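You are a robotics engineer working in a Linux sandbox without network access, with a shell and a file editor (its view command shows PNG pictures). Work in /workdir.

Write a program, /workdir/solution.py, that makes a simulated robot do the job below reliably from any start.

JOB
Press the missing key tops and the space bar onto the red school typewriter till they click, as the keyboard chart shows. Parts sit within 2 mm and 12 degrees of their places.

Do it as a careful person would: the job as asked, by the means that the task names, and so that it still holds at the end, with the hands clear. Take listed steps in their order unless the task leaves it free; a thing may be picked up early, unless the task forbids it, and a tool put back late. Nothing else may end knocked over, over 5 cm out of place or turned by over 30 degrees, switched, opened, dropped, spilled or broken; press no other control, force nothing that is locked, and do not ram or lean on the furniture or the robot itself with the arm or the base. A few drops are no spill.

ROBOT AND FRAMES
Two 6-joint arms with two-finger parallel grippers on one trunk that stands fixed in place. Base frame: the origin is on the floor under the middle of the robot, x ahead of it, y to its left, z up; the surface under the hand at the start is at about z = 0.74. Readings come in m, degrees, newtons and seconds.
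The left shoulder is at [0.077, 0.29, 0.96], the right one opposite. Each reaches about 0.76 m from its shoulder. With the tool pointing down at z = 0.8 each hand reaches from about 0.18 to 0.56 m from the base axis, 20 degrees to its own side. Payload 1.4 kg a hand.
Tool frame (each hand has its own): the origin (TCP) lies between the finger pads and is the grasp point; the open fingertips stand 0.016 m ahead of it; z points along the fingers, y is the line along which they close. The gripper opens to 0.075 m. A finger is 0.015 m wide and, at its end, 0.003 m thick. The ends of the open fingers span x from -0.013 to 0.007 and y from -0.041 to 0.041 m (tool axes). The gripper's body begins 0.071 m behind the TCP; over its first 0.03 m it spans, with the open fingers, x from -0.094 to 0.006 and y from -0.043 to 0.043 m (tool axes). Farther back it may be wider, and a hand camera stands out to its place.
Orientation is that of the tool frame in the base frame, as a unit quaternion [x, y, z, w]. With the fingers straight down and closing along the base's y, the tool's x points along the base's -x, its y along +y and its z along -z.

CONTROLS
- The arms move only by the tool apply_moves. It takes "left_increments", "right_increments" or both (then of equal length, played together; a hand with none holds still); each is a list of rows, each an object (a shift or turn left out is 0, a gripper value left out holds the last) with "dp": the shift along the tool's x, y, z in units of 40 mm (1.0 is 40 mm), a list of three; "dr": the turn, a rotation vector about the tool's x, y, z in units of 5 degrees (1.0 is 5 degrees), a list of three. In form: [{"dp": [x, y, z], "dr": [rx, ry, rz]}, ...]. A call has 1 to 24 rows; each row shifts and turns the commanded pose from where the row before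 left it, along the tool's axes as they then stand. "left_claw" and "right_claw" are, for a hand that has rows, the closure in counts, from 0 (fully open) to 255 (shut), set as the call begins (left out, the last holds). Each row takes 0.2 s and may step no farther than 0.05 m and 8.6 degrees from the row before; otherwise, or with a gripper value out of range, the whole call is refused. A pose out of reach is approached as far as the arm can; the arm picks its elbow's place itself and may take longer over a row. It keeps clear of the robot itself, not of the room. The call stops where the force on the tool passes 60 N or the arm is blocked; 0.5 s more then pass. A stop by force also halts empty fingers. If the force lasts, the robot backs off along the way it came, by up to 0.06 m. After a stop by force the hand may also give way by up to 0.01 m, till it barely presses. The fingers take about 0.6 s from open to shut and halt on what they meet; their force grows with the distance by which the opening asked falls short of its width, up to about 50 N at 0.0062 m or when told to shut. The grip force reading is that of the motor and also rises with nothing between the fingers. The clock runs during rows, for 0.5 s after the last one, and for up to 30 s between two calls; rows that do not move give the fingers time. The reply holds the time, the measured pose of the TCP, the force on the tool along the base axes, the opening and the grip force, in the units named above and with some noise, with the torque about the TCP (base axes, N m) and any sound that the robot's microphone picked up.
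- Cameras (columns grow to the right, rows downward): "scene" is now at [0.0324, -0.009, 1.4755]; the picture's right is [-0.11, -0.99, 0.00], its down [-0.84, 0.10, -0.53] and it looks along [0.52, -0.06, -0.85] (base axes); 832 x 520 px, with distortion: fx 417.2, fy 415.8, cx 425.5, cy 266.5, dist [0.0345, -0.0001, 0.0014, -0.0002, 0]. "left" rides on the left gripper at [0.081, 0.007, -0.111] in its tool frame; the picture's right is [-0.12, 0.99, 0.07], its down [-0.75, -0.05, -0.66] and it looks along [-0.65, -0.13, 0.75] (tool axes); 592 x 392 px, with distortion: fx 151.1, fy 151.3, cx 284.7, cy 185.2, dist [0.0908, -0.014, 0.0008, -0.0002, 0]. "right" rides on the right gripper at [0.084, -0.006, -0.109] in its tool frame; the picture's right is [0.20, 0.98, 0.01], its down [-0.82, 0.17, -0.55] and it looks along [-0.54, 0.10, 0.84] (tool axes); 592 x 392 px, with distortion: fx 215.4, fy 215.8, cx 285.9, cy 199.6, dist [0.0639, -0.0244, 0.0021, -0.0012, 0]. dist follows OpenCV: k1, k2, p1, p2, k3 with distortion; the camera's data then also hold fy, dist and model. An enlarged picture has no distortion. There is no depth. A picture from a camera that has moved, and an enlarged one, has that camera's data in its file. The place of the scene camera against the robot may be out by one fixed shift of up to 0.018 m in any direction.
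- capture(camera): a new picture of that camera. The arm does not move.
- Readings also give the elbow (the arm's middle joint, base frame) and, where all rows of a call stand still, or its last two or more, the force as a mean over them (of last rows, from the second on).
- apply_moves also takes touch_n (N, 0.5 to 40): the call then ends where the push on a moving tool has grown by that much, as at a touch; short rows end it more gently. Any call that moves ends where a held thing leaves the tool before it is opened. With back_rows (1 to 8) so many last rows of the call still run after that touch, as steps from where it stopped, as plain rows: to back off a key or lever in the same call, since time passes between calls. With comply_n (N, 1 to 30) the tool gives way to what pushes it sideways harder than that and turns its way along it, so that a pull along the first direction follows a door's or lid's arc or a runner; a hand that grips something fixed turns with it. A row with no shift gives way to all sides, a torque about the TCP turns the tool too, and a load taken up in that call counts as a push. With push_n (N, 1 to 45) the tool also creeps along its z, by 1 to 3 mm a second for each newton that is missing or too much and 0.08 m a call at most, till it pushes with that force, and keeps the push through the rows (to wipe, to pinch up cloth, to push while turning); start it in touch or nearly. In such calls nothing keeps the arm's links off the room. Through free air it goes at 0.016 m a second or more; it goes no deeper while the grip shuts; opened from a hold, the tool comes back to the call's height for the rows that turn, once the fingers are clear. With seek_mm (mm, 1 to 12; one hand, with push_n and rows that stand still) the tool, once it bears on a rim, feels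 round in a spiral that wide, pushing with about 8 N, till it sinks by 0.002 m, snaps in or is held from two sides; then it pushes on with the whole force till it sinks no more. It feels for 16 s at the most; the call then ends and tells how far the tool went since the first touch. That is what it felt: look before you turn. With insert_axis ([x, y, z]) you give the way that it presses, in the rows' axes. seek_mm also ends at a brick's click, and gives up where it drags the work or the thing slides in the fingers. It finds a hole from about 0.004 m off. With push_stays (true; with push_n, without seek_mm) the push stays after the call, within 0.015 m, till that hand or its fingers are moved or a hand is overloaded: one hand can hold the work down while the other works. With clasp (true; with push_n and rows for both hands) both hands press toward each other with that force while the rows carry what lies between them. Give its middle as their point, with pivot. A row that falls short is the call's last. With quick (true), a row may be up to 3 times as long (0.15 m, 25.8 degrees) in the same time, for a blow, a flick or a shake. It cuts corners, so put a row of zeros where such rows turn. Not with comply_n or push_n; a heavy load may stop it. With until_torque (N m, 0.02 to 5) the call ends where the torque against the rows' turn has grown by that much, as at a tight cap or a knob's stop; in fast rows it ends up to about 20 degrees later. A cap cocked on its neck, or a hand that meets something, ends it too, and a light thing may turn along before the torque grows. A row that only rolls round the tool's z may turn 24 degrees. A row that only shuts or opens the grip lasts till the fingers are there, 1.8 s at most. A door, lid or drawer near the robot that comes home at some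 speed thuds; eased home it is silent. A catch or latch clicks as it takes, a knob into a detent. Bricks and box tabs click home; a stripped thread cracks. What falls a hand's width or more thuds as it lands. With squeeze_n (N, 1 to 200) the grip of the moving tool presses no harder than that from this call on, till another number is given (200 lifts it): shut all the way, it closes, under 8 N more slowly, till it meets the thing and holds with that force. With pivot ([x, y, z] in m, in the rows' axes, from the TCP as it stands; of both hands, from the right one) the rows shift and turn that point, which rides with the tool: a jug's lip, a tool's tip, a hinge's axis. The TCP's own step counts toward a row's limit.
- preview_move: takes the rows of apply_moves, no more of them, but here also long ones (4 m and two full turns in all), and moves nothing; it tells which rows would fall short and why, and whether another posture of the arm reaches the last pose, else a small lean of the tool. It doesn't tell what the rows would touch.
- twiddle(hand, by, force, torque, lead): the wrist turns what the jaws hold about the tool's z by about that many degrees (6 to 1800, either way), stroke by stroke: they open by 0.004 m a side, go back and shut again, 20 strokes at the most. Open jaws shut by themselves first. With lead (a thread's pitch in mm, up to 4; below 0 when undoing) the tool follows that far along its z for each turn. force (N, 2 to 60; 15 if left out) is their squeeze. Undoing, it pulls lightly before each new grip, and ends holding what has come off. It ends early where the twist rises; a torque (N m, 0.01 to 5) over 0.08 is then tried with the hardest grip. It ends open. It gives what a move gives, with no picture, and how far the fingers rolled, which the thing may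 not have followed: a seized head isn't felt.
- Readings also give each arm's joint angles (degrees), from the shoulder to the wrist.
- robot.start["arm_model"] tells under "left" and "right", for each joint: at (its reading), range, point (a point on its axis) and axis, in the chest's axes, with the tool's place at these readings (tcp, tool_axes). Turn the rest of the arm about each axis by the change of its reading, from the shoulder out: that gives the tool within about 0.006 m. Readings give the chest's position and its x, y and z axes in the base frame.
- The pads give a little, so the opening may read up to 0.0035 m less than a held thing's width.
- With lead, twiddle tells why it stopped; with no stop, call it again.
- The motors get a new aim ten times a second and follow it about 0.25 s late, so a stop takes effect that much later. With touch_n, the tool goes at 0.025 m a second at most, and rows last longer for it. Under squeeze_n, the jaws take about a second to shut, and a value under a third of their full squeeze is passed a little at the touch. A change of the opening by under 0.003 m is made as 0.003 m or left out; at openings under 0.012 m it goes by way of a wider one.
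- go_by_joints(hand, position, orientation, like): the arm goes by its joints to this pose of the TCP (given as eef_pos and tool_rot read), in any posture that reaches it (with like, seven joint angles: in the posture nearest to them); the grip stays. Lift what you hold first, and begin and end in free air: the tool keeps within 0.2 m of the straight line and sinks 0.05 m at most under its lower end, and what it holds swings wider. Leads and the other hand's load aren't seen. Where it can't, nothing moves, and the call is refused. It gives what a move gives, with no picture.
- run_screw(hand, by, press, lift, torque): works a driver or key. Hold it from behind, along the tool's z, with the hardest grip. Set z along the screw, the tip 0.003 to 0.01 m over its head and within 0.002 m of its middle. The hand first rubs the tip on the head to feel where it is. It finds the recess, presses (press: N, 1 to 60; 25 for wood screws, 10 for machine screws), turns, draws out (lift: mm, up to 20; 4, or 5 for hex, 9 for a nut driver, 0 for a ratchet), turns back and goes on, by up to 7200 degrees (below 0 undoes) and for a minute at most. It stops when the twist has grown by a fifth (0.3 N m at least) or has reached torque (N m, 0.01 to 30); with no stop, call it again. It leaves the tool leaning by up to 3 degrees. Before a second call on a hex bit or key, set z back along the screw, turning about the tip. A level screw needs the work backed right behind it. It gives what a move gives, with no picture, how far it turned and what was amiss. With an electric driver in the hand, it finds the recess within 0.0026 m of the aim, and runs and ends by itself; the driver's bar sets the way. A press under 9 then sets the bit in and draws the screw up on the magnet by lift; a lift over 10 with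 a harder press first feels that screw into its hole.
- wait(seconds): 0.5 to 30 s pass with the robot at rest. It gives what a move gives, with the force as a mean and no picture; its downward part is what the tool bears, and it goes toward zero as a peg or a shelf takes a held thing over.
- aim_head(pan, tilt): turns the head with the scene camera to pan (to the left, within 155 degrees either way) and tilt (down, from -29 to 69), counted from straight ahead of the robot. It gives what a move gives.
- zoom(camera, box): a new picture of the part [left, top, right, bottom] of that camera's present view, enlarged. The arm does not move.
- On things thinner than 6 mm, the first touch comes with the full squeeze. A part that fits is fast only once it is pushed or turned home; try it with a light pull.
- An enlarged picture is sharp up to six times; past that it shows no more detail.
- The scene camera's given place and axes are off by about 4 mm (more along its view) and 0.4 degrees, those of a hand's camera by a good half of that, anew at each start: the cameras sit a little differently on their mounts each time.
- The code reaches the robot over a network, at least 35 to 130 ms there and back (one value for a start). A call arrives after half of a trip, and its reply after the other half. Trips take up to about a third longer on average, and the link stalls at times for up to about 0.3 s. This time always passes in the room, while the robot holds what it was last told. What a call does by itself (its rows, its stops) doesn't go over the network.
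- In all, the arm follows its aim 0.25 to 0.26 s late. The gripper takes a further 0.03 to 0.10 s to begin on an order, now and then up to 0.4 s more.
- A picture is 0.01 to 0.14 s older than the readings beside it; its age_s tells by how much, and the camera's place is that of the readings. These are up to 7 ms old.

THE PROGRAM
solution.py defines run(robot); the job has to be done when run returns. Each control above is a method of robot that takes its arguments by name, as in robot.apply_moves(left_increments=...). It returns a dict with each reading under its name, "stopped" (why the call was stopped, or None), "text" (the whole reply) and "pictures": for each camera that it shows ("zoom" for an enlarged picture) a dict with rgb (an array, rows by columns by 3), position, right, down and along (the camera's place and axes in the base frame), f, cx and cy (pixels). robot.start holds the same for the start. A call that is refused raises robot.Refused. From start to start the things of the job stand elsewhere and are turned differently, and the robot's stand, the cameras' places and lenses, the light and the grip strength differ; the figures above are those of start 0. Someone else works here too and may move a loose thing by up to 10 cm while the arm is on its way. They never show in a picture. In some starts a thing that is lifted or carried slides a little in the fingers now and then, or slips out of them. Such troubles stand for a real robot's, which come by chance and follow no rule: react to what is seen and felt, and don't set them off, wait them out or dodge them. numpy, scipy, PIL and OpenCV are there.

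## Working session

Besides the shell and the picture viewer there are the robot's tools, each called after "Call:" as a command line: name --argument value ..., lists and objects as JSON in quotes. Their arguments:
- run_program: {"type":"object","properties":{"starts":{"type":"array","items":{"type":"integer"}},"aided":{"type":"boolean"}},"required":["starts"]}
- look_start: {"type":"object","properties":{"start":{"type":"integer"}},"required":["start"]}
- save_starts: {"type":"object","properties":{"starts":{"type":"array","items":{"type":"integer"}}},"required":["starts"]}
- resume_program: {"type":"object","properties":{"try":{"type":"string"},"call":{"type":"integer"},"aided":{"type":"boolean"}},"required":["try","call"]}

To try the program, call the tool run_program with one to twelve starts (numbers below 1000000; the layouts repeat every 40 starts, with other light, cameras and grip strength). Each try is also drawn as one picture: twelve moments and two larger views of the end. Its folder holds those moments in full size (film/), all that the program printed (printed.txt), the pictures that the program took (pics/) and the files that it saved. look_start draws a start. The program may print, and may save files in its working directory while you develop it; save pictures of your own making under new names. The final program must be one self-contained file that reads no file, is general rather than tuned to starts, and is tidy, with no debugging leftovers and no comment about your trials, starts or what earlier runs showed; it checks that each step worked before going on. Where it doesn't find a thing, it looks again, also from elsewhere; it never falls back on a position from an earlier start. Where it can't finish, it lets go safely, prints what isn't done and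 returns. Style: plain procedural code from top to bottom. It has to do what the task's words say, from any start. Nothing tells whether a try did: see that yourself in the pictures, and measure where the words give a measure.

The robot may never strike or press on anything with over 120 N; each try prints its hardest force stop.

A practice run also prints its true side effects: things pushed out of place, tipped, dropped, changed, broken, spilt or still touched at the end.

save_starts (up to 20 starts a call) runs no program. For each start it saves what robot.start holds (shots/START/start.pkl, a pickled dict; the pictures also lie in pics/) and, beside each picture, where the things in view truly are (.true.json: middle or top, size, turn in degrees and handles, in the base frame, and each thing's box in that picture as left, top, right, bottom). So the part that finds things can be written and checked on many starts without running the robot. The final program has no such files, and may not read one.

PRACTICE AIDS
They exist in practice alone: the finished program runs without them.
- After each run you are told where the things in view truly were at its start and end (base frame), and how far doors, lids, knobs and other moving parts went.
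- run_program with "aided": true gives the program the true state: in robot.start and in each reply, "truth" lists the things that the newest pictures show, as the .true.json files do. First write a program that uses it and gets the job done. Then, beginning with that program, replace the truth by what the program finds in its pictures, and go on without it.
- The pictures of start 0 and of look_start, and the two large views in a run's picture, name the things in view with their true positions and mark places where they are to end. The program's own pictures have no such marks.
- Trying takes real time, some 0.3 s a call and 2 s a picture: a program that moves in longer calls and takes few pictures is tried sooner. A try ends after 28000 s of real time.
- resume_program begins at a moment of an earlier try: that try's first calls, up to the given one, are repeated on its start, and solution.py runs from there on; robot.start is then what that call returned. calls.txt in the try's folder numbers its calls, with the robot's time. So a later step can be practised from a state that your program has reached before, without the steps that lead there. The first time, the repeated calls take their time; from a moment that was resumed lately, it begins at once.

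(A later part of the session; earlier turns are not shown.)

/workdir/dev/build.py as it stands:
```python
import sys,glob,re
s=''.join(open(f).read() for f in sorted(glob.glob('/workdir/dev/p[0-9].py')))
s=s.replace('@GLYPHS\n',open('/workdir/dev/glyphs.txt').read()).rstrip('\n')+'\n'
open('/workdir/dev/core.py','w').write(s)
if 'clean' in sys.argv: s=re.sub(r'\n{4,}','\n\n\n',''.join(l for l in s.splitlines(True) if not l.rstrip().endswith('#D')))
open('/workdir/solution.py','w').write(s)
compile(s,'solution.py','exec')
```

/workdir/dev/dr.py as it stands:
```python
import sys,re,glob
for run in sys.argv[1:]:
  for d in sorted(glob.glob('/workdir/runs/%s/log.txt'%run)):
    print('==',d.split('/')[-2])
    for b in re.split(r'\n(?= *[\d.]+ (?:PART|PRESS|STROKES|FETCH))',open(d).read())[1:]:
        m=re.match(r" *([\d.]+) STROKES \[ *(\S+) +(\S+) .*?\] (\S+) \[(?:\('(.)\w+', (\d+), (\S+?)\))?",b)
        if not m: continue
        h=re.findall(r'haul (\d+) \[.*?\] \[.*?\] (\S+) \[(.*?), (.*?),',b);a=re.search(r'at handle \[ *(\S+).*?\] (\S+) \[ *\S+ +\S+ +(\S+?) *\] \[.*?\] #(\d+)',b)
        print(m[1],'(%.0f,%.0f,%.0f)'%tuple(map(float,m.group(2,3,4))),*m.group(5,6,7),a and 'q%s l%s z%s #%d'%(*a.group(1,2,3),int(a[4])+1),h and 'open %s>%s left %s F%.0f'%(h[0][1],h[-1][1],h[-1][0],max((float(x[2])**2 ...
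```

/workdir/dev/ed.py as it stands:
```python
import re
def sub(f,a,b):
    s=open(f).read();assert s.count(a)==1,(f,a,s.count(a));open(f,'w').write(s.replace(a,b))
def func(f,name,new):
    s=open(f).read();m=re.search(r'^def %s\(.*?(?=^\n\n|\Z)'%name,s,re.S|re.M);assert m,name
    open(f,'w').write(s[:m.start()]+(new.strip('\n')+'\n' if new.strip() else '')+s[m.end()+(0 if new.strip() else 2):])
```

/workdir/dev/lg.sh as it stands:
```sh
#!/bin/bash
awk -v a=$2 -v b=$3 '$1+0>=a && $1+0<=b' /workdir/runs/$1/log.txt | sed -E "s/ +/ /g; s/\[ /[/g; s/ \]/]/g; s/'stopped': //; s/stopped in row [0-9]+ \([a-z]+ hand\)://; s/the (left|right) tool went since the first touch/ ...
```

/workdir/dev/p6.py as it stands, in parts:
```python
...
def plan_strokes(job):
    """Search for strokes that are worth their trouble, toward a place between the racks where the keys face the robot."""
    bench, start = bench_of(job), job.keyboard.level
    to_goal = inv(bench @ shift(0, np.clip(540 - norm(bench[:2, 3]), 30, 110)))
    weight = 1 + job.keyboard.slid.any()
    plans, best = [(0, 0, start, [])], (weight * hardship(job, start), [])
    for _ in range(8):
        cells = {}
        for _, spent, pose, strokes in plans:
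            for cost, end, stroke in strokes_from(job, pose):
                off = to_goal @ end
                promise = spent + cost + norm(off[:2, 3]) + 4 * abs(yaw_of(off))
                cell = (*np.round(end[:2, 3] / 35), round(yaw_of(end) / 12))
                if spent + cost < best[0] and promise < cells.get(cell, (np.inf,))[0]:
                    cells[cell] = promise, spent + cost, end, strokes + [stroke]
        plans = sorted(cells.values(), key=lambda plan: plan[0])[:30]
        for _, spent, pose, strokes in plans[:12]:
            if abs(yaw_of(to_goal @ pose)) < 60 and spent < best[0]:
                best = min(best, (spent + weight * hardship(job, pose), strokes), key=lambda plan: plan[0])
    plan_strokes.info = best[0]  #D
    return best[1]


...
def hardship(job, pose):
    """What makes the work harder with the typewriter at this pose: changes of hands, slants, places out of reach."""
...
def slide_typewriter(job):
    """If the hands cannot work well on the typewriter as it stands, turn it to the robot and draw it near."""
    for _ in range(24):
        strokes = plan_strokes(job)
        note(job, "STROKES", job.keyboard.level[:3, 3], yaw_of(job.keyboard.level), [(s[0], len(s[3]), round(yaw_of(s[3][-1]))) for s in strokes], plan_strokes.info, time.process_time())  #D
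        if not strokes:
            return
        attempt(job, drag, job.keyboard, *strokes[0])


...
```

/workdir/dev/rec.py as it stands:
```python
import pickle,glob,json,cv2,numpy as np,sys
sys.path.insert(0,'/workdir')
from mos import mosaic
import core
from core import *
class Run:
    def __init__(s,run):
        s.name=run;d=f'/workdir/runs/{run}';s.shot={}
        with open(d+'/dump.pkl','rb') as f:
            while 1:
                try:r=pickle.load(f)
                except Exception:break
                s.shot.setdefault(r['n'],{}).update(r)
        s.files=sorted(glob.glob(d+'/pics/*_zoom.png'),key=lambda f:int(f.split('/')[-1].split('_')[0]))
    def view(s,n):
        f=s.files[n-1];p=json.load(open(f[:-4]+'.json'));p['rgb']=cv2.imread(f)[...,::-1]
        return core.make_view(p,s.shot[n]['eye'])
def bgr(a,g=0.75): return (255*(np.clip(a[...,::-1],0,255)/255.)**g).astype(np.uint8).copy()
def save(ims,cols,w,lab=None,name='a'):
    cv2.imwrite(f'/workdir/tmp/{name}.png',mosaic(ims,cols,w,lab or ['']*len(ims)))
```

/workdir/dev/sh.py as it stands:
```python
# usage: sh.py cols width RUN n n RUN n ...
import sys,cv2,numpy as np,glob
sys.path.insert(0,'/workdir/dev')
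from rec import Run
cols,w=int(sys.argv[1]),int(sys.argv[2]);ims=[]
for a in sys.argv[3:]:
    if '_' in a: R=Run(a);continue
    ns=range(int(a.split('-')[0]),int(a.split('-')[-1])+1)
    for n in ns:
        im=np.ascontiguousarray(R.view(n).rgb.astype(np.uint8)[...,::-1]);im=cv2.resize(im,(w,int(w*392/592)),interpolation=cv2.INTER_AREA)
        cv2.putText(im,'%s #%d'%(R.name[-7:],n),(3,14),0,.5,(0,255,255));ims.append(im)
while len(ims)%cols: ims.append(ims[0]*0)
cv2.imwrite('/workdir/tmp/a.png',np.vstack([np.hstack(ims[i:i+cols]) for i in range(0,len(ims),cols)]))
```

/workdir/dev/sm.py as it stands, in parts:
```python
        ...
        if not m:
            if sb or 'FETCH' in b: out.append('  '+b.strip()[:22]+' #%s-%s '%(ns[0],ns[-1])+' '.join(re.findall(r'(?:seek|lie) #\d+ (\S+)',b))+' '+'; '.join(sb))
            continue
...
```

```bash
cd /workdir && python3 - <<'EOF'
import sys;sys.path.insert(0,'dev')
from ed import *
sub('dev/p6.py','''    for _ in range(24):
''','''    if hardship(job, job.keyboard.level) < 70:
        return
    for _ in range(24):
''')
sub('dev/p6.py','''    weight = 1 + job.keyboard.slid.any()
    plans, best = [(0, 0, start, [])], (weight * hardship(job, start), [])''','''    plans, best = [(0, 0, start, [])], (2 * hardship(job, start), [])''')
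sub('dev/p6.py','spent + weight * hardship','spent + 2 * hardship')
EOF
dev/lg.sh 036_start107 1790 1860 150 | grep -v "LOST\|align"; echo; for f in runs/0[123]*/log.txt; do n=$(grep -c " gripped" $f); s=$(grep -B1 "slipped" $f | grep -c "left the tool"); [ $s -gt 0 ] && echo -n "$(basename $(dirname $f)):$s/$n "; done; echo; cat runs/0[123]*/log.txt | grep -c " gripped"
```

```text
1794.2 approach 35 #970 (8, 9, 58, 58, 0.11) [-3.4, 3.6, 12.5]
1794.2 inspect #970 0.53 [0.5 -0.49 0.] -0.31
1795.6 inspect #971 0.82 [0.15 -0.74 0.] -0.21
1802.0 gripped 12.8 12.95 6.9 [1.77 0.04 11.64] [0.04 0.23 0.34] #974 (8, 9, 51, 51, 0.11) [0.4, 0.1, 0.3]
1807.7 approach 45 #975 (22, 22, 0, 0, 0.08) [11.8, 3.7, 3.8]
1807.7 held #976 12.6 10.4 0.55 [-0.22 0.08 0.]
1811.2 held #979 12.6 11.2 0.57 [-0.01 0.13 0.]
1812.7 lower 0 [-0.24 -0.17 2.82] [-0.1 0.35 0.01] [1.4, 1.6, 2.6] #980 (10, 10, 0, 0, 0.08) [-0.2, -0.7, 0.3]
1814.4 released [-1.5, -0.4, 0.9] 16.6
1816.2 PART X left 35.0 0.0 36.0 [-55.5 -105.05] 136.3
1825.2 approach 35 #981 (23, 23, 0, 0, 0.05) [1.7, 0.5, -0.5]
1825.2 inspect #981 0.4 [-1.51 -1.32 0.] -0.88
1826.7 inspect #982 0.23 [2.87 1.2 0.] 1.31
1828.8 inspect #983 0.44 [-2.42 -3.66 0.] -2.58
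1828.8 SETBACK it is no longer in its place
1831.1 FETCH X [536.38 9.38 781.54]
1836.8 seek #992 0.49 [56.6 -89.66 38.93] [527.02 4.78 767.65] ([0.531, 0.001, 0.768], -24.0, 90)
1844.3 seek #1001 0.46 [57.1 -90.66 38.43] [527.89 5.55 770.2] ([0.531, 0.001, 0.768], -24.0, 90)
1854.9 pinched #1006 0.0 [-1.79 3.08 2.3] [-0.1, -0.8, 1.7]
1856.5 SETBACK it fell and could not be picked up
1858.7 FETCH X [527.19 5.02 772.95]

030_start81:1/25 030_start85:6/24 036_start107:3/22 036_start43:3/20 
1405
```

```bash
cd /workdir && python3 dev/build.py && python3 dev/sh.py 4 370 036_start107 974 979 980 981; grep "PART X" runs/036_start107/log.txt | head -1
```

```text
1789.3 PART X right 21.19 90.0 30.0 [ 46.87 -86.35] 135.89
```

View /workdir/tmp/a.png

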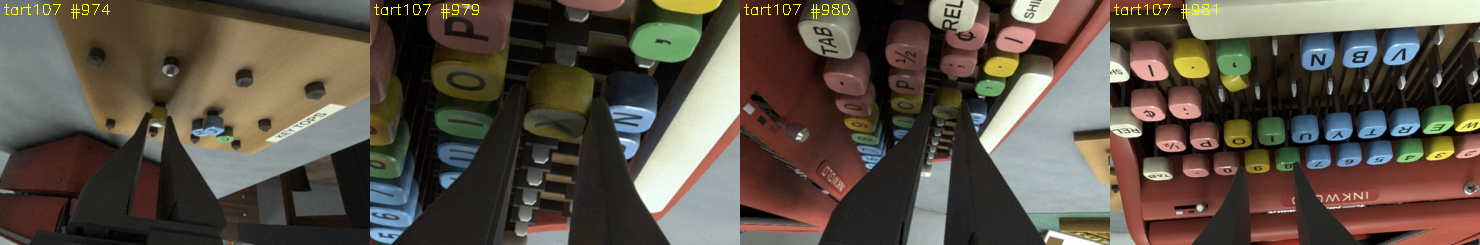

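Call:
run_program --starts '[43,68,73,107,41,59,42,46,49,114,117,61]' --aided true

```text
start 43: the program ran to its end; ended at 1106 s after 1005 calls; force stops 0; side effects: none; picture: runs/037_start43/film.png
truly, at the start (base frame, m): red school typewriter middle [0.583, 0.052, 0.805], turned 175.0 degrees; space bar middle [0.459, -0.236, 0.753], turned 100.0 degrees; letter a key top middle [0.34, -0.256, 0.752], turned -80.0 degrees; letter s key top middle [0.417, 0.406, 0.752], turned -93.0 degrees; letter d key top middle [0.334, 0.365, 0.752], turned -93.0 degrees; letter f key top middle [0.387, -0.294, 0.752], turned -80.0 degrees; letter g key top middle [0.372, 0.317, 0.752], turned -93.0 degrees; letter h key top middle [0.348, -0.301, 0.752], turned -80.0 degrees; letter j key top middle [0.38, -0.249, 0.752], turned -80.0 degrees; letter k key top middle [0.412, 0.315, 0.752], turned -93.0 degrees; letter l key top middle [0.377, 0.408, 0.752], turned -93.0 degrees; letter z key top middle [0.332, 0.319, 0.752], turned -93.0 degrees; letter x key top middle [0.419, -0.242, 0.752], turned -80.0 degrees; letter c key top middle [0.372, -0.204, 0.752], turned -80.0 degrees; letter v key top middle [0.337, 0.411, 0.752], turned -93.0 degrees; letter b key top middle [0.412, -0.197, 0.752], turned -80.0 degrees
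truly, at the end (base frame, m): red school typewriter middle [0.458, 0.044, 0.805], turned -95.0 degrees; space bar middle [0.339, 0.04, 0.766], turned 85.0 degrees; letter a key top middle [0.382, 0.12, 0.777], turned -95.0 degrees; letter s key top middle [0.381, 0.103, 0.777], turned -95.0 degrees; letter d key top middle [0.379, 0.085, 0.777], turned -95.0 degrees; letter f key top middle [0.378, 0.068, 0.777], turned -95.0 degrees; letter g key top middle [0.376, 0.051, 0.777], turned -95.0 degrees; letter h key top middle [0.375, 0.033, 0.777], turned -95.0 degrees; letter j key top middle [0.373, 0.016, 0.777], turned -96.0 degrees; letter k key top middle [0.372, -0.001, 0.777], turned -96.0 degrees; letter l key top middle [0.37, -0.019, 0.777], turned -95.0 degrees; letter z key top middle [0.364, 0.116, 0.769], turned -95.0 degrees; letter x key top middle [0.363, 0.098, 0.769], turned -95.0 degrees; letter c key top middle [0.361, 0.08, 0.769], turned -96.0 degrees; letter v key top middle [0.359, 0.063, 0.769], turned -94.0 degrees; letter b key top middle [0.358, 0.045, 0.769], turned -95.0 degrees

start 68: the program ran to its end; ended at 887 s after 845 calls; force stops 0; side effects: none; picture: runs/037_start68/film.png
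truly, at the start (base frame, m): red school typewriter middle [0.643, -0.062, 0.818], turned -87.0 degrees; space bar middle [0.591, -0.375, 0.768], turned 81.0 degrees; letter a key top middle [0.476, -0.356, 0.767], turned -99.0 degrees; letter s key top middle [0.531, 0.259, 0.767], turned -85.0 degrees; letter d key top middle [0.458, 0.208, 0.767], turned -85.0 degrees; letter f key top middle [0.507, -0.406, 0.767], turned -99.0 degrees; letter g key top middle [0.5, 0.167, 0.767], turned -85.0 degrees; letter h key top middle [0.469, -0.4, 0.767], turned -99.0 degrees; letter j key top middle [0.514, -0.363, 0.767], turned -99.0 degrees; letter k key top middle [0.539, 0.171, 0.767], turned -85.0 degrees; letter l key top middle [0.493, 0.256, 0.767], turned -85.0 degrees; letter z key top middle [0.462, 0.164, 0.767], turned -85.0 degrees; letter c key top middle [0.522, -0.319, 0.767], turned -99.0 degrees; letter v key top middle [0.454, 0.252, 0.767], turned -85.0 degrees; letter n key top middle [0.535, 0.215, 0.767], turned -85.0 degrees; letter m key top middle [0.483, -0.312, 0.767], turned -99.0 degrees
truly, at the end (base frame, m): red school typewriter middle [0.557, -0.039, 0.818], turned -96.0 degrees; space bar middle [0.442, -0.043, 0.78], turned -96.0 degrees; letter a key top middle [0.485, 0.035, 0.791], turned -95.0 degrees; letter s key top middle [0.483, 0.018, 0.791], turned -96.0 degrees; letter d key top middle [0.482, 0.001, 0.791], turned -95.0 degrees; letter f key top middle [0.48, -0.016, 0.791], turned -96.0 degrees; letter g key top middle [0.478, -0.033, 0.791], turned -96.0 degrees; letter h key top middle [0.477, -0.049, 0.791], turned -96.0 degrees; letter j key top middle [0.475, -0.066, 0.791], turned -96.0 degrees; letter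 k key top middle [0.474, -0.083, 0.791], turned -96.0 degrees; letter l key top middle [0.472, -0.1, 0.791], turned -96.0 degrees; letter z key top middle [0.467, 0.03, 0.783], turned -96.0 degrees; letter x key top middle [0.465, 0.013, 0.783], turned -97.0 degrees; letter c key top middle [0.464, -0.004, 0.783], turned -96.0 degrees; letter v key top middle [0.462, -0.021, 0.783], turned -96.0 degrees; letter b key top middle [0.46, -0.038, 0.783], turned -96.0 degrees

start 73: the program ran to its end; ended at 1895 s after 1551 calls; force stops 6, the hardest at 78 N; side effects: none; picture: runs/037_start73/film.png
truly, at the start (base frame, m): red school typewriter middle [0.608, 0.033, 0.809], turned 103.0 degrees; space bar middle [0.428, -0.315, 0.756], turned -89.0 degrees; letter a key top middle [0.305, -0.318, 0.755], turned -89.0 degrees; letter s key top middle [0.37, 0.325, 0.755], turned -89.0 degrees; letter d key top middle [0.289, 0.276, 0.755], turned -89.0 degrees; letter f key top middle [0.347, -0.364, 0.755], turned -89.0 degrees; letter g key top middle [0.331, 0.23, 0.755], turned -89.0 degrees; letter h key top middle [0.306, -0.365, 0.755], turned -89.0 degrees; letter j key top middle [0.346, -0.317, 0.755], turned -89.0 degrees; letter k key top middle [0.372, 0.231, 0.755], turned -89.0 degrees; letter l key top middle [0.329, 0.324, 0.755], turned -89.0 degrees; letter z key top middle [0.29, 0.229, 0.755], turned -89.0 degrees; letter x key top middle [0.387, -0.316, 0.755], turned -89.0 degrees; letter c key top middle [0.345, -0.27, 0.755], turned -89.0 degrees; letter v key top middle [0.288, 0.323, 0.755], turned -89.0 degrees; letter b key top middle [0.386, -0.269, 0.755], turned -89.0 degrees
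truly, at the end (base frame, m): red school typewriter middle [0.465, -0.064, 0.809], turned -148.0 degrees; space bar middle [0.387, 0.03, 0.769], turned -148.0 degrees; letter a key top middle [0.48, 0.045, 0.781], turned -148.0 degrees; letter s key top middle [0.465, 0.035, 0.781], turned -148.0 degrees; letter d key top middle [0.45, 0.025, 0.781], turned -148.0 degrees; letter f key top middle [0.435, 0.016, 0.781], turned -148.0 degrees; letter g key top middle [0.419, 0.006, 0.781], turned -148.0 degrees; letter h key top middle [0.404, -0.003, 0.781], turned -148.0 degrees; letter j key top middle [0.389, -0.013, 0.781], turned -148.0 degrees; letter k key top middle [0.374, -0.022, 0.781], turned -148.0 degrees; letter l key top middle [0.359, -0.032, 0.781], turned -148.0 degrees; letter z key top middle [0.465, 0.057, 0.772], turned -148.0 degrees; letter x key top middle [0.45, 0.047, 0.772], turned -149.0 degrees; letter c key top middle [0.434, 0.037, 0.772], turned -148.0 degrees; letter v key top middle [0.419, 0.028, 0.772], turned -148.0 degrees; letter b key top middle [0.399, -0.291, 0.755], turned -97.0 degrees
Not fitted: B (the hand could not be brought to its place)

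start 107: the program ran to its end; ended at 1205 s after 1125 calls; force stops 0; side effects: none; picture: runs/037_start107/film.png
truly, at the start (base frame, m): red school typewriter middle [0.668, 0.001, 0.809], turned -179.0 degrees; space bar middle [0.574, -0.316, 0.756], turned 87.0 degrees; letter a key top middle [0.452, -0.31, 0.755], turned -93.0 degrees; letter s key top middle [0.536, 0.303, 0.755], turned -100.0 degrees; letter d key top middle [0.448, 0.271, 0.755], turned -100.0 degrees; letter f key top middle [0.49, -0.358, 0.755], turned -93.0 degrees; letter g key top middle [0.48, 0.218, 0.755], turned -100.0 degrees; letter h key top middle [0.449, -0.356, 0.755], turned -93.0 degrees; letter j key top middle [0.493, -0.312, 0.755], turned -93.0 degrees; letter k key top middle [0.52, 0.211, 0.755], turned -100.0 degrees; letter l key top middle [0.496, 0.31, 0.755], turned -100.0 degrees; letter z key top middle [0.44, 0.225, 0.755], turned -100.0 degrees; letter x key top middle [0.533, -0.314, 0.755], turned -93.0 degrees; letter c key top middle [0.495, -0.265, 0.755], turned -93.0 degrees; letter v key top middle [0.456, 0.317, 0.755], turned -100.0 degrees; letter b key top middle [0.536, -0.268, 0.755], turned -93.0 degrees
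truly, at the end (base frame, m): red school typewriter middle [0.571, -0.056, 0.809], turned -102.0 degrees; space bar middle [0.45, -0.046, 0.769], turned 78.0 degrees; letter a key top middle [0.504, 0.03, 0.781], turned -102.0 degrees; letter s key top middle [0.501, 0.013, 0.78], turned -102.0 degrees; letter d key top middle [0.497, -0.005, 0.781], turned -102.0 degrees; letter f key top middle [0.493, -0.022, 0.781], turned -103.0 degrees; letter g key top middle [0.489, -0.039, 0.781], turned -102.0 degrees; letter h key top middle [0.486, -0.057, 0.781], turned -102.0 degrees; letter j key top middle [0.482, -0.074, 0.781], turned -103.0 degrees; letter k key top middle [0.478, -0.091, 0.781], turned -102.0 degrees; letter l key top middle [0.475, -0.109, 0.781], turned -102.0 degrees; letter z key top middle [0.485, 0.028, 0.772], turned -102.0 degrees; letter x key top middle [0.482, 0.01, 0.772], turned -102.0 degrees; letter c key top middle [0.478, -0.007, 0.772], turned -102.0 degrees; letter v key top middle [0.474, -0.025, 0.772], turned -102.0 degrees; letter b key top middle [0.47, -0.043, 0.772], turned -102.0 degrees

start 41: the program ran to its end; ended at 800 s after 764 calls; force stops 0; side effects: none; picture: runs/037_start41/film.png
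truly, at the start (base frame, m): red school typewriter middle [0.445, -0.122, 0.818], turned -86.0 degrees; space bar middle [0.427, -0.364, 0.768], turned 114.0 degrees; letter a key top middle [0.32, -0.412, 0.767], turned -66.0 degrees; letter s key top middle [0.402, 0.215, 0.767], turned -88.0 degrees; letter d key top middle [0.326, 0.167, 0.767], turned -88.0 degrees; letter f key top middle [0.374, -0.437, 0.767], turned -66.0 degrees; letter g key top middle [0.367, 0.124, 0.767], turned -88.0 degrees; letter h key top middle [0.338, -0.453, 0.767], turned -66.0 degrees; letter j key top middle [0.356, -0.396, 0.767], turned -66.0 degrees; letter k key top middle [0.406, 0.125, 0.767], turned -88.0 degrees; letter l key top middle [0.363, 0.213, 0.767], turned -88.0 degrees; letter z key top middle [0.327, 0.122, 0.767], turned -88.0 degrees; letter x key top middle [0.391, -0.38, 0.767], turned -66.0 degrees; letter c key top middle [0.337, -0.355, 0.767], turned -66.0 degrees; letter v key top middle [0.324, 0.211, 0.767], turned -88.0 degrees; letter b key top middle [0.373, -0.339, 0.767], turned -66.0 degrees
truly, at the end (base frame, m): red school typewriter middle [0.444, -0.124, 0.818], turned -85.0 degrees; space bar middle [0.33, -0.149, 0.78], turned -85.0 degrees; letter a key top middle [0.358, -0.064, 0.791], turned -85.0 degrees; letter s key top middle [0.36, -0.081, 0.791], turned -84.0 degrees; letter d key top middle [0.361, -0.098, 0.791], turned -84.0 degrees; letter f key top middle [0.363, -0.115, 0.791], turned -85.0 degrees; letter g key top middle [0.365, -0.132, 0.791], turned -85.0 degrees; letter h key top middle [0.366, -0.149, 0.791], turned -85.0 degrees; letter j key top middle [0.368, -0.166, 0.791], turned -85.0 degrees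; letter k key top middle [0.37, -0.183, 0.791], turned -85.0 degrees; letter l key top middle [0.371, -0.2, 0.791], turned -83.0 degrees; letter z key top middle [0.341, -0.072, 0.783], turned -84.0 degrees; letter x key top middle [0.343, -0.089, 0.783], turned -84.0 degrees; letter c key top middle [0.345, -0.106, 0.783], turned -85.0 degrees; letter v key top middle [0.346, -0.124, 0.783], turned -85.0 degrees; letter b key top middle [0.348, -0.141, 0.783], turned -85.0 degrees

start 59: the program ran to its end; ended at 1304 s after 1155 calls; force stops 0; side effects: none; picture: runs/037_start59/film.png
truly, at the start (base frame, m): red school typewriter middle [0.685, -0.008, 0.818], turned 69.0 degrees; space bar middle [0.421, -0.38, 0.765], turned 89.0 degrees; letter a key top middle [0.298, -0.378, 0.764], turned -91.0 degrees; letter s key top middle [0.483, 0.231, 0.764], turned -102.0 degrees; letter d key top middle [0.393, 0.202, 0.764], turned -102.0 degrees; letter f key top middle [0.338, -0.425, 0.764], turned -91.0 degrees; letter g key top middle [0.423, 0.148, 0.764], turned -102.0 degrees; letter h key top middle [0.297, -0.424, 0.764], turned -91.0 degrees; letter j key top middle [0.339, -0.378, 0.764], turned -91.0 degrees; letter k key top middle [0.463, 0.139, 0.764], turned -102.0 degrees; letter l key top middle [0.443, 0.239, 0.764], turned -102.0 degrees; letter z key top middle [0.383, 0.156, 0.764], turned -102.0 degrees; letter x key top middle [0.38, -0.379, 0.764], turned -91.0 degrees; letter c key top middle [0.34, -0.332, 0.764], turned -91.0 degrees; letter v key top middle [0.403, 0.248, 0.764], turned -102.0 degrees; letter b key top middle [0.381, -0.332, 0.764], turned -91.0 degrees
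truly, at the end (base frame, m): red school typewriter middle [0.517, -0.025, 0.818], turned -82.0 degrees; space bar middle [0.399, -0.057, 0.778], turned 99.0 degrees; letter a key top middle [0.424, 0.033, 0.79], turned -81.0 degrees; letter s key top middle [0.426, 0.015, 0.79], turned -81.0 degrees; letter d key top middle [0.429, -0.002, 0.79], turned -81.0 degrees; letter f key top middle [0.431, -0.02, 0.79], turned -82.0 degrees; letter g key top middle [0.434, -0.038, 0.79], turned -80.0 degrees; letter h key top middle [0.437, -0.055, 0.79], turned -82.0 degrees; letter j key top middle [0.439, -0.073, 0.79], turned -82.0 degrees; letter k key top middle [0.442, -0.09, 0.79], turned -82.0 degrees; letter l key top middle [0.445, -0.108, 0.79], turned -83.0 degrees; letter z key top middle [0.407, 0.024, 0.781], turned -81.0 degrees; letter x key top middle [0.409, 0.006, 0.781], turned -81.0 degrees; letter c key top middle [0.412, -0.012, 0.781], turned -84.0 degrees; letter v key top middle [0.414, -0.03, 0.781], turned -82.0 degrees; letter b key top middle [0.417, -0.048, 0.781], turned -82.0 degrees

start 42: the program ran to its end; ended at 843 s after 760 calls; force stops 0; side effects: none; picture: runs/037_start42/film.png
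truly, at the start (base frame, m): red school typewriter middle [0.575, 0.031, 0.809], turned -72.0 degrees; space bar middle [0.557, -0.288, 0.755], turned -87.0 degrees; letter a key top middle [0.432, -0.294, 0.754], turned -87.0 degrees; letter s key top middle [0.448, 0.343, 0.754], turned -68.0 degrees; letter d key top middle [0.39, 0.267, 0.754], turned -68.0 degrees; letter f key top middle [0.476, -0.34, 0.754], turned -87.0 degrees; letter g key top middle [0.446, 0.239, 0.754], turned -68.0 degrees; letter h key top middle [0.434, -0.342, 0.754], turned -87.0 degrees; letter j key top middle [0.474, -0.292, 0.754], turned -87.0 degrees; letter k key top middle [0.485, 0.255, 0.754], turned -68.0 degrees; letter l key top middle [0.41, 0.327, 0.754], turned -68.0 degrees; letter z key top middle [0.408, 0.223, 0.754], turned -68.0 degrees; letter x key top middle [0.515, -0.29, 0.754], turned -87.0 degrees; letter c key top middle [0.471, -0.245, 0.754], turned -87.0 degrees; letter v key top middle [0.372, 0.311, 0.754], turned -68.0 degrees; letter b key top middle [0.513, -0.243, 0.754], turned -87.0 degrees
truly, at the end (base frame, m): red school typewriter middle [0.577, 0.029, 0.809], turned -71.0 degrees; space bar middle [0.466, -0.026, 0.768], turned -71.0 degrees; letter a key top middle [0.473, 0.068, 0.78], turned -71.0 degrees; letter s key top middle [0.479, 0.051, 0.78], turned -71.0 degrees; letter d key top middle [0.485, 0.034, 0.78], turned -67.0 degrees; letter f key top middle [0.491, 0.017, 0.78], turned -71.0 degrees; letter g key top middle [0.497, 0.0, 0.78], turned -71.0 degrees; letter h key top middle [0.503, -0.017, 0.78], turned -71.0 degrees; letter j key top middle [0.509, -0.034, 0.78], turned -71.0 degrees; letter k key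 top middle [0.515, -0.051, 0.78], turned -71.0 degrees; letter l key top middle [0.521, -0.068, 0.78], turned -69.0 degrees; letter z key top middle [0.457, 0.057, 0.771], turned -68.0 degrees; letter x key top middle [0.464, 0.039, 0.771], turned -71.0 degrees; letter c key top middle [0.47, 0.022, 0.771], turned -71.0 degrees; letter v key top middle [0.476, 0.004, 0.771], turned -72.0 degrees; letter b key top middle [0.482, -0.013, 0.771], turned -71.0 degrees

start 46: the program ran to its end; ended at 876 s after 819 calls; force stops 0; side effects: none; picture: runs/037_start46/film.png
truly, at the start (base frame, m): red school typewriter middle [0.498, 0.033, 0.815], turned -75.0 degrees; space bar middle [0.423, -0.291, 0.762], turned -94.0 degrees; letter a key top middle [0.302, -0.282, 0.762], turned -94.0 degrees; letter s key top middle [0.424, 0.347, 0.762], turned -98.0 degrees; letter d key top middle [0.337, 0.313, 0.762], turned -98.0 degrees; letter f key top middle [0.339, -0.331, 0.762], turned -94.0 degrees; letter g key top middle [0.37, 0.262, 0.762], turned -98.0 degrees; letter h key top middle [0.299, -0.328, 0.762], turned -94.0 degrees; letter j key top middle [0.343, -0.285, 0.762], turned -94.0 degrees; letter k key top middle [0.41, 0.256, 0.762], turned -98.0 degrees; letter l key top middle [0.384, 0.353, 0.762], turned -98.0 degrees; letter z key top middle [0.33, 0.268, 0.762], turned -98.0 degrees; letter x key top middle [0.383, -0.288, 0.762], turned -94.0 degrees; letter c key top middle [0.346, -0.239, 0.762], turned -94.0 degrees; letter v key top middle [0.344, 0.359, 0.762], turned -98.0 degrees; letter b key top middle [0.386, -0.242, 0.762], turned -94.0 degrees
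truly, at the end (base frame, m): red school typewriter middle [0.498, 0.033, 0.815], turned -75.0 degrees; space bar middle [0.387, -0.012, 0.775], turned -75.0 degrees; letter a key top middle [0.401, 0.079, 0.787], turned -76.0 degrees; letter s key top middle [0.405, 0.062, 0.787], turned -76.0 degrees; letter d key top middle [0.41, 0.046, 0.787], turned -76.0 degrees; letter f key top middle [0.414, 0.029, 0.787], turned -75.0 degrees; letter g key top middle [0.419, 0.012, 0.787], turned -75.0 degrees; letter h key top middle [0.423, -0.005, 0.787], turned -75.0 degrees; letter j key top middle [0.428, -0.022, 0.787], turned -75.0 degrees; letter k key top middle [0.432, -0.039, 0.787], turned -75.0 degrees; letter l key top middle [0.437, -0.056, 0.787], turned -73.0 degrees; letter z key top middle [0.385, 0.069, 0.778], turned -76.0 degrees; letter x key top middle [0.39, 0.052, 0.778], turned -75.0 degrees; letter c key top middle [0.394, 0.035, 0.778], turned -75.0 degrees; letter v key top middle [0.399, 0.017, 0.778], turned -73.0 degrees; letter b key top middle [0.403, 0.0, 0.778], turned -75.0 degrees

start 49: the program ran to its end; ended at 978 s after 868 calls; force stops 0; side effects: none; picture: runs/037_start49/film.png
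truly, at the start (base frame, m): red school typewriter middle [0.564, -0.089, 0.811], turned -94.0 degrees; space bar middle [0.503, -0.36, 0.757], turned 102.0 degrees; letter a key top middle [0.381, -0.386, 0.756], turned -78.0 degrees; letter s key top middle [0.479, 0.247, 0.756], turned -79.0 degrees; letter d key top middle [0.407, 0.184, 0.756], turned -79.0 degrees; letter f key top middle [0.432, -0.424, 0.756], turned -78.0 degrees; letter g key top middle [0.457, 0.146, 0.756], turned -79.0 degrees; letter h key top middle [0.391, -0.433, 0.756], turned -78.0 degrees; letter j key top middle [0.422, -0.378, 0.756], turned -78.0 degrees; letter k key top middle [0.497, 0.154, 0.756], turned -79.0 degrees; letter l key top middle [0.438, 0.239, 0.756], turned -79.0 degrees; letter z key top middle [0.416, 0.137, 0.756], turned -79.0 degrees; letter x key top middle [0.463, -0.369, 0.756], turned -78.0 degrees; letter c key top middle [0.412, -0.331, 0.756], turned -78.0 degrees; letter v key top middle [0.397, 0.231, 0.756], turned -79.0 degrees; letter b key top middle [0.453, -0.323, 0.756], turned -78.0 degrees
truly, at the end (base frame, m): red school typewriter middle [0.564, -0.089, 0.811], turned -94.0 degrees; space bar middle [0.44, -0.095, 0.77], turned -94.0 degrees; letter a key top middle [0.484, -0.011, 0.782], turned -96.0 degrees; letter s key top middle [0.483, -0.029, 0.782], turned -94.0 degrees; letter d key top middle [0.482, -0.047, 0.782], turned -94.0 degrees; letter f key top middle [0.48, -0.065, 0.782], turned -94.0 degrees; letter g key top middle [0.479, -0.083, 0.782], turned -95.0 degrees; letter h key top middle [0.478, -0.101, 0.782], turned -94.0 degrees; letter j key top middle [0.476, -0.119, 0.782], turned -94.0 degrees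; letter k key top middle [0.475, -0.137, 0.782], turned -94.0 degrees; letter l key top middle [0.474, -0.155, 0.782], turned -94.0 degrees; letter z key top middle [0.466, -0.016, 0.773], turned -94.0 degrees; letter x key top middle [0.464, -0.034, 0.773], turned -94.0 degrees; letter c key top middle [0.463, -0.052, 0.773], turned -94.0 degrees; letter v key top middle [0.461, -0.071, 0.773], turned -94.0 degrees; letter b key top middle [0.46, -0.089, 0.773], turned -94.0 degrees

start 114: the program ran to its end; ended at 946 s after 847 calls; force stops 0; side effects: none; picture: runs/037_start114/film.png
truly, at the start (base frame, m): red school typewriter middle [0.513, 0.058, 0.811], turned -26.0 degrees; space bar middle [0.523, -0.252, 0.756], turned 84.0 degrees; letter a key top middle [0.398, -0.238, 0.756], turned -96.0 degrees; letter s key top middle [0.502, 0.394, 0.756], turned -86.0 degrees; letter d key top middle [0.422, 0.34, 0.756], turned -86.0 degrees; letter f key top middle [0.435, -0.29, 0.756], turned -96.0 degrees; letter g key top middle [0.467, 0.296, 0.756], turned -86.0 degrees; letter h key top middle [0.393, -0.286, 0.756], turned -96.0 degrees; letter j key top middle [0.44, -0.243, 0.756], turned -96.0 degrees; letter k key top middle [0.509, 0.299, 0.756], turned -86.0 degrees; letter l key top middle [0.461, 0.391, 0.756], turned -86.0 degrees; letter z key top middle [0.426, 0.293, 0.756], turned -86.0 degrees; letter x key top middle [0.481, -0.248, 0.756], turned -96.0 degrees; letter c key top middle [0.445, -0.196, 0.756], turned -96.0 degrees; letter v key top middle [0.419, 0.388, 0.756], turned -86.0 degrees; letter b key top middle [0.487, -0.2, 0.756], turned -96.0 degrees
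truly, at the end (base frame, m): red school typewriter middle [0.514, 0.055, 0.811], turned -32.0 degrees; space bar middle [0.461, -0.057, 0.77], turned -32.0 degrees; letter a key top middle [0.408, 0.022, 0.782], turned -33.0 degrees; letter s key top middle [0.423, 0.012, 0.782], turned -36.0 degrees; letter d key top middle [0.438, 0.002, 0.782], turned -32.0 degrees; letter f key top middle [0.454, -0.007, 0.782], turned -31.0 degrees; letter g key top middle [0.469, -0.017, 0.782], turned -32.0 degrees; letter h key top middle [0.484, -0.027, 0.782], turned -34.0 degrees; letter j key top middle [0.5, -0.037, 0.782], turned -33.0 degrees; letter k key top middle [0.515, -0.046, 0.782], turned -32.0 degrees; letter l key top middle [0.53, -0.056, 0.782], turned -32.0 degrees; letter z key top middle [0.403, 0.003, 0.773], turned -32.0 degrees; letter x key top middle [0.418, -0.007, 0.773], turned -33.0 degrees; letter c key top middle [0.434, -0.017, 0.773], turned -33.0 degrees; letter v key top middle [0.45, -0.027, 0.773], turned -32.0 degrees; letter b key top middle [0.465, -0.037, 0.773], turned -33.0 degrees

start 117: the program ran to its end; ended at 1063 s after 1111 calls; force stops 0; side effects: top f is still touched; top f was dropped, not set down; picture: runs/037_start117/film.png
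truly, at the start (base frame, m): red school typewriter middle [0.653, -0.027, 0.809], turned 179.0 degrees; space bar middle [0.495, -0.315, 0.756], turned 88.0 degrees; letter a key top middle [0.373, -0.31, 0.755], turned -92.0 degrees; letter s key top middle [0.502, 0.298, 0.755], turned -107.0 degrees; letter d key top middle [0.411, 0.277, 0.755], turned -107.0 degrees; letter f key top middle [0.412, -0.358, 0.755], turned -92.0 degrees; letter g key top middle [0.436, 0.221, 0.755], turned -107.0 degrees; letter h key top middle [0.371, -0.356, 0.755], turned -92.0 degrees; letter j key top middle [0.414, -0.312, 0.755], turned -92.0 degrees; letter k key top middle [0.474, 0.209, 0.755], turned -107.0 degrees; letter l key top middle [0.463, 0.31, 0.755], turned -107.0 degrees; letter z key top middle [0.397, 0.233, 0.755], turned -107.0 degrees; letter x key top middle [0.454, -0.313, 0.755], turned -92.0 degrees; letter c key top middle [0.415, -0.265, 0.755], turned -92.0 degrees; letter v key top middle [0.424, 0.322, 0.755], turned -107.0 degrees; letter b key top middle [0.456, -0.267, 0.755], turned -92.0 degrees
truly, at the end (base frame, m): red school typewriter middle [0.496, -0.048, 0.809], turned -105.0 degrees; space bar middle [0.377, -0.032, 0.769], turned 75.0 degrees; letter a key top middle [0.434, 0.041, 0.781], turned -104.0 degrees; letter s key top middle [0.429, 0.024, 0.781], turned -105.0 degrees; letter d key top middle [0.425, 0.007, 0.781], turned -105.0 degrees; letter f key top middle [0.093, -0.064, 0.146], turned 144.0 degrees; letter g key top middle [0.416, -0.027, 0.781], turned -105.0 degrees; letter h key top middle [0.411, -0.044, 0.781], turned -106.0 degrees; letter j key top middle [0.407, -0.061, 0.781], turned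 -105.0 degrees; letter k key top middle [0.402, -0.078, 0.781], turned -105.0 degrees; letter l key top middle [0.398, -0.095, 0.781], turned -105.0 degrees; letter z key top middle [0.415, 0.04, 0.772], turned -104.0 degrees; letter x key top middle [0.41, 0.023, 0.772], turned -104.0 degrees; letter c key top middle [0.406, 0.005, 0.772], turned -104.0 degrees; letter v key top middle [0.401, -0.012, 0.772], turned -105.0 degrees; letter b key top middle [0.396, -0.03, 0.772], turned -105.0 degrees
Not fitted: F (it fell and was not found)

start 61: the program ran to its end; ended at 1626 s after 1607 calls; force stops 0; side effects: none; picture: runs/037_start61/film.png
truly, at the start (base frame, m): red school typewriter middle [0.631, -0.053, 0.815], turned -75.0 degrees; space bar middle [0.587, -0.366, 0.764], turned -106.0 degrees; letter a key top middle [0.472, -0.334, 0.763], turned -106.0 degrees; letter s key top middle [0.54, 0.269, 0.763], turned -90.0 degrees; letter d key top middle [0.461, 0.223, 0.763], turned -90.0 degrees; letter f key top middle [0.498, -0.388, 0.763], turned -106.0 degrees; letter g key top middle [0.501, 0.177, 0.763], turned -90.0 degrees; letter h key top middle [0.46, -0.378, 0.763], turned -106.0 degrees; letter j key top middle [0.51, -0.344, 0.763], turned -106.0 degrees; letter k key top middle [0.541, 0.178, 0.763], turned -90.0 degrees; letter l key top middle [0.501, 0.268, 0.763], turned -90.0 degrees; letter z key top middle [0.461, 0.177, 0.763], turned -90.0 degrees; letter x key top middle [0.548, -0.355, 0.763], turned -106.0 degrees; letter c key top middle [0.522, -0.301, 0.763], turned -106.0 degrees; letter v key top middle [0.461, 0.268, 0.763], turned -90.0 degrees; letter b key top middle [0.561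, -0.311, 0.763], turned -106.0 degrees
truly, at the end (base frame, m): red school typewriter middle [0.582, -0.023, 0.815], turned -91.0 degrees; space bar middle [0.465, -0.035, 0.777], turned -91.0 degrees; letter a key top middle [0.503, 0.048, 0.788], turned -91.0 degrees; letter s key top middle [0.502, 0.03, 0.788], turned -91.0 degrees; letter d key top middle [0.502, 0.013, 0.788], turned -90.0 degrees; letter f key top middle [0.502, -0.004, 0.788], turned -92.0 degrees; letter g key top middle [0.501, -0.022, 0.788], turned -91.0 degrees; letter h key top middle [0.501, -0.039, 0.788], turned -91.0 degrees; letter j key top middle [0.5, -0.056, 0.788], turned -91.0 degrees; letter k key top middle [0.5, -0.073, 0.788], turned -90.0 degrees; letter l key top middle [0.5, -0.091, 0.788], turned -91.0 degrees; letter z key top middle [0.485, 0.042, 0.779], turned -91.0 degrees; letter x key top middle [0.484, 0.024, 0.779], turned -91.0 degrees; letter c key top middle [0.484, 0.007, 0.779], turned -91.0 degrees; letter v key top middle [0.484, -0.011, 0.779], turned -91.0 degrees; letter b key top middle [0.483, -0.028, 0.779], turned -93.0 degrees
```

```bash
cd /workdir && sed -i "s/if sb or 'FETCH' in b: out.append/if (sb or 'FETCH' in b) and len(out)<7: out.append/" dev/sm.py && python3 dev/sm.py '037_*' | cut -c1-180;  python3 dev/dr.py 037_start73 037_start114 037_start61| cut -c1-130
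```

```text
== 037_start107 0.9963 drags 8 A sp' A SH M N B' V C X Z SH L K J H G F D S A | -x1 8x18
  111.2 STROKES [597.95  #78-95  the fingers found no hold to slide it by
  500.9 PART SHIFT r q0 l28 #206-224 0:3.3 0:3.3 0:3.4 0:3.2  i0.91/-0.17
== 037_start114 0.9803 drags 3 sp' SH M N' B V' C X Z' SH L' K' J H G' F D S A | -x1 8x18
  564.5 PART L l q-90 l30 #228-246 0:2.4  the hand could not be brought to its place i0.97/0.01
== 037_start117 0.9829 drags 5 sp' SH M N B V C X Z SH L K J H G F D S A | -x4 20x1 8x18
  808.9 PART F r q0 l28 #351-356  it slipped from the fingers i0.96/-0.74
  829.3 FETCH F [382.8 - #361-365 0.04 it fell and was not found
  835.0 FETCH F [382.8 - #373-374 0.03 it fell and was not found
  842.1 FETCH F [382.8 - #381-383 0.03 it fell and was not found
  850.4 FETCH F [382.8 - #392-392 0.03 it fell and was not found
  857.1 FETCH F [382.8 - #397-401 0.03 it fell and was not found
  864.0 FETCH F [382.8 - #406-410 0.03 it fell and was not found
  1001.3 PART A r q0 l28 #511-523 0:2.9 pop i0.96/-0.34
== 037_start41 0.9318 drags 0 sp' SH M' N B V C X Z SH L' K J H G F D S A | 20x2 8x17
== 037_start42 0.9912 drags 0 sp' SH M N B V C X Z SH L' K J H G F D S A | 20x5 30x1 8x13
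== 037_start43 0.9325 drags 5 sp' SH M N B V C X Z' SH L K J H G F D S A | -x1 30x1 8x17
  95.1 STROKES [479.99 1 #44-56  the fingers found no hold to slide it by
  135.5 STROKES [483.92  #57-69  the fingers found no hold to slide it by
== 037_start46 0.9640 drags 0 sp' SH M' M' M N B V C X Z SH L K J H' G F D S A' | 20x7 45x1 8x11
  105.3 PART M r q90 l10 #54-66  lost from sight lost from sight i0.93/-0.05
  138.1 FETCH M [-47.63  #67-76 1.09 
  158.4 PART M r q90 l10 #77-87  lost from sight lost from sight i0.96/-0.06
  185.6 FETCH M [-23.92  #88-97 1.08 
  826.5 PART A r q90 l20 #361-373 0:1.7  i0.7/-0.15 i0.81/-0.4
== 037_start49 1.0019 drags 0 sp' SH M N B V C X Z SH L L K J H G F D S A | 20x13 40x1 8x5
== 037_start59 0.9614 drags 8 sp' SH M' N B V C X Z SH L K J H' G F D S A' | 20x2 8x17
== 037_start61 0.9422 drags 3 A sp' A SH SH' M N B V C X' Z SH L K J H G F D S A | 20x7 40x1 8x11
  256.4 PART SHIFT r q0 l28 #101-117 0:4.3 0:3.4 0:3.2  i0.97/-0.46
  287.1 PRESS SHIFT r q0 l24 #118-120  it is no longer in its place i0.43/-0.23 i0.0/0.0 i0.45/2.24
  294.5 FETCH SHIFT [ 47 #129-183 0.59 0.61 1.02 0.96 1.05 
  402.9 PART SHIFT r q-90 l0 #184-186  the hand could not be brought to its place i0.95/-0.08
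  447.3 FETCH SHIFT [ 47 #204-235 0.64 0.63 1.03 
  624.2 PART B r q0 l28 #297-299  it is no longer in its place i0.0/0.0 i0.0/0.0 i0.0/0.0
  633.4 FETCH B [ 536.   #301-347 0.46 0.47 1.1 1.12 
  842.0 PART X r q0 l28 #406-408  it is no longer in its place i0.0/0.0 i0.27/2.37 i0.0/0.0
  1192.3 PART H r q0 l28 #567-582 0:3.6 0:3.5 0:2.0  i0.97/-0.82
== 037_start68 0.9306 drags 2 A sp' A SH M N B V C X Z SH L K J H G F D S A | 30x1 8x18
== 037_start73 0.9783 drags 24 sp' SH' M' N V' C' X' Z' SH' L' K J' H' G F' D' S A' | 20x2 8x16
  437.9 STROKES [458.51  #176-186  the fingers found no hold to slide it by
  469.6 STROKES [458.69  #187-195  the fingers found no hold to slide it by
  857.8 STROKES [458.71  #306-316  the fingers found no hold to slide it by
  889.3 STROKES [458.52  #317-325  the fingers found no hold to slide it by
  967.8 STROKES [460.4   #338-347  the fingers found no hold to slide it by
  1184.5 PART B r q90 l15 #418-419 limit at 78  the hand could not be brought to its place i0.87/-0.08
== 037_start73
76.3 (611,32,105) l 10 37 q167.55 l40.0 z0.65 #90 open 33.2>33.2 left 0 F17 0.78 0.78 0.72 [ 2.17 -0.4  -1.32] 
133.7 (501,69,144) l 10 39 q166.37 l30.0 z0.07 #103 open 32.9>33.2 left 7 F27 0.75 0.8 0.77 [ 1.06  6.7  -8.65] 
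178.4 (492,48,155) r 10 35 q165.02 l20.0 z-0.8 #116 open 33.2>32.9 left 6 F34 0.7 0.7 0.75 [-9.22  9.74 -1.65] 
239.8 (482,50,169) r 10 41 q166.37 l30.0 z-0.3 #129 open 33.2>32.9 left 3 F46 0.73 0.77 0.72 [-24.41   9.72  -6.38] 
293.3 (464,-14,-158) r 4 7 q167.55 l40.0 z-15.21 #140 open 0.0>0.0 left 4 F33 0.4 0.47 0.41 [0. 0. 0.] 
328.9 (459,-8,-158) r 8 32 q167.55 l40.0 z-14.43 #151 open 0.0>0.0 left 8 F33 0.38 0.4 0.4 [0. 0. 0.] 
364.9 (458,-8,-158) r 8 32 q167.55 l40.0 z-14. #162 open 10.0>10.0 left 8 F1 0.38 0.5 0.37 [0. 0. 0.]  limit at 60
402.1 (459,-9,-158) r 8 32 q167.55 l40.0 z-14.69 #173 open 0.0>0.0 left 8 F31 0.37 0.46 0.45 [0. 0. 0.] 
437.9 (459,-8,-158) r 8 32 q167.55 l40.0 z-16.26 #184 [] 0.4 0.46 0.41 [0. 0. 0.] the fingers found no hold to slide it by limit a
469.6 (459,-8,-158) r 8 32 q166.37 l30.0 z-34.26 #193 [] 0.4 0.0 0.38 [0. 0. 0.] the fingers found no hold to slide it by
498.2 (459,-9,-158) r 8 32 q165.02 l20.0 z-14.69 #204 open 33.2>0.0 left 8 F11 0.4 0.79 0.42 [-28.78  28.3  -11.93] 
532.0 (461,-7,-158) r 8 32 q167.55 l40.0 z-14.56 #215 open 0.0>0.0 left 8 F34 0.37 0.47 0.35 [0. 0. 0.] 
569.3 (459,-8,-158) r 8 32 q167.55 l40.0 z-15.04 #226 open 0.0>0.0 left 8 F33 0.38 0.49 0.39 [0. 0. 0.] 
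605.8 (458,-7,-158) r 8 32 q167.55 l40.0 z-14.95 #237 open 4.1>4.1 left 8 F1 0.37 0.5 0.44 [0. 0. 0.]  limit at 60
642.1 (460,-9,-158) r 8 32 q167.55 l40.0 z-14.76 #248 open 0.0>0.0 left 8 F25 0.39 0.51 0.41 [0. 0. 0.] 
677.9 (458,-8,-158) r 8 32 q167.55 l40.0 z-14.4 #259 open 0.0>0.0 left 8 F33 0.36 0.46 0.46 [0. 0. 0.] 
714.1 (458,-8,-158) r 8 32 q167.55 l40.0 z-14.91 #270 open 0.0>0.0 left 8 F32 0.31 0.47 0.45 [0. 0. 0.] 
750.2 (459,-8,-158) r 8 32 q167.55 l40.0 z-14.56 #281 open 0.0>0.0 left 8 F31 0.41 0.52 0.42 [0. 0. 0.] 
786.0 (458,-7,-158) r 8 32 q167.55 l40.0 z-14.31 #292 open 0.0>0.0 left 8 F32 0.4 0.48 0.42 [0. 0. 0.] 
821.9 (458,-8,-158) r 8 32 q167.55 l40.0 z-14.65 #303 open 0.0>0.0 left 8 F31 0.31 0.46 0.44 [0. 0. 0.] 
857.8 (459,-8,-158) r 8 32 q167.55 l40.0 z-17. #314 [] 0.37 0.53 0.44 [0. 0. 0.] the fingers found no hold to slide it by limit at
889.3 (459,-7,-158) r 8 32 q166.37 l30.0 z-34.47 #323 [] 0.41 0.0 0.39 [0. 0. 0.] the fingers found no hold to slide it by
918.0 (459,-7,-158) r 8 32 q165.02 l20.0 z-4.72 #335 open 33.2>33.2 left 7 F30 0.38 0.79 0.38 [-29.33  29.27 -11.29] 
967.8 (460,-31,-150) r 4 7 q167.55 l40.0 z-22.92 #345 [] 0.36 0.53 0.34 [0. 0. 0.] the fingers found no hold to slide it by
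== 037_start114
37.5 (509,67,-26) r 4 15 q3.98 l20.0 z0.16 #33 open 9.9>10.7 left 0 F16 
77.6 (544,28,-11) r 2 -6 q-153.8 l70.0 z-4.52 #46 open 33.9>34.5 left 0 F36 0.79 0.78 0.75 [5.65 9.14 1.38] 
119.8 (557,37,-16) l 4 -17 q1.45 l40.0 z1.1 #56 open 9.7>9.9 left 0 F14 
157.9 (520,56,-32) None None None None [] 
== 037_start61
38.7 (650,-44,-72) l 6 -19 q1.45 l40.0 z0.09 #34 open 9.2>9.6 left 0 F13 
81.6 (543,-13,-88) l 2 0 q3.98 l20.0 z1.47 #44 open 9.2>9.6 left 0 F15 
117.8 (579,-12,-89) None None None None [] 
```

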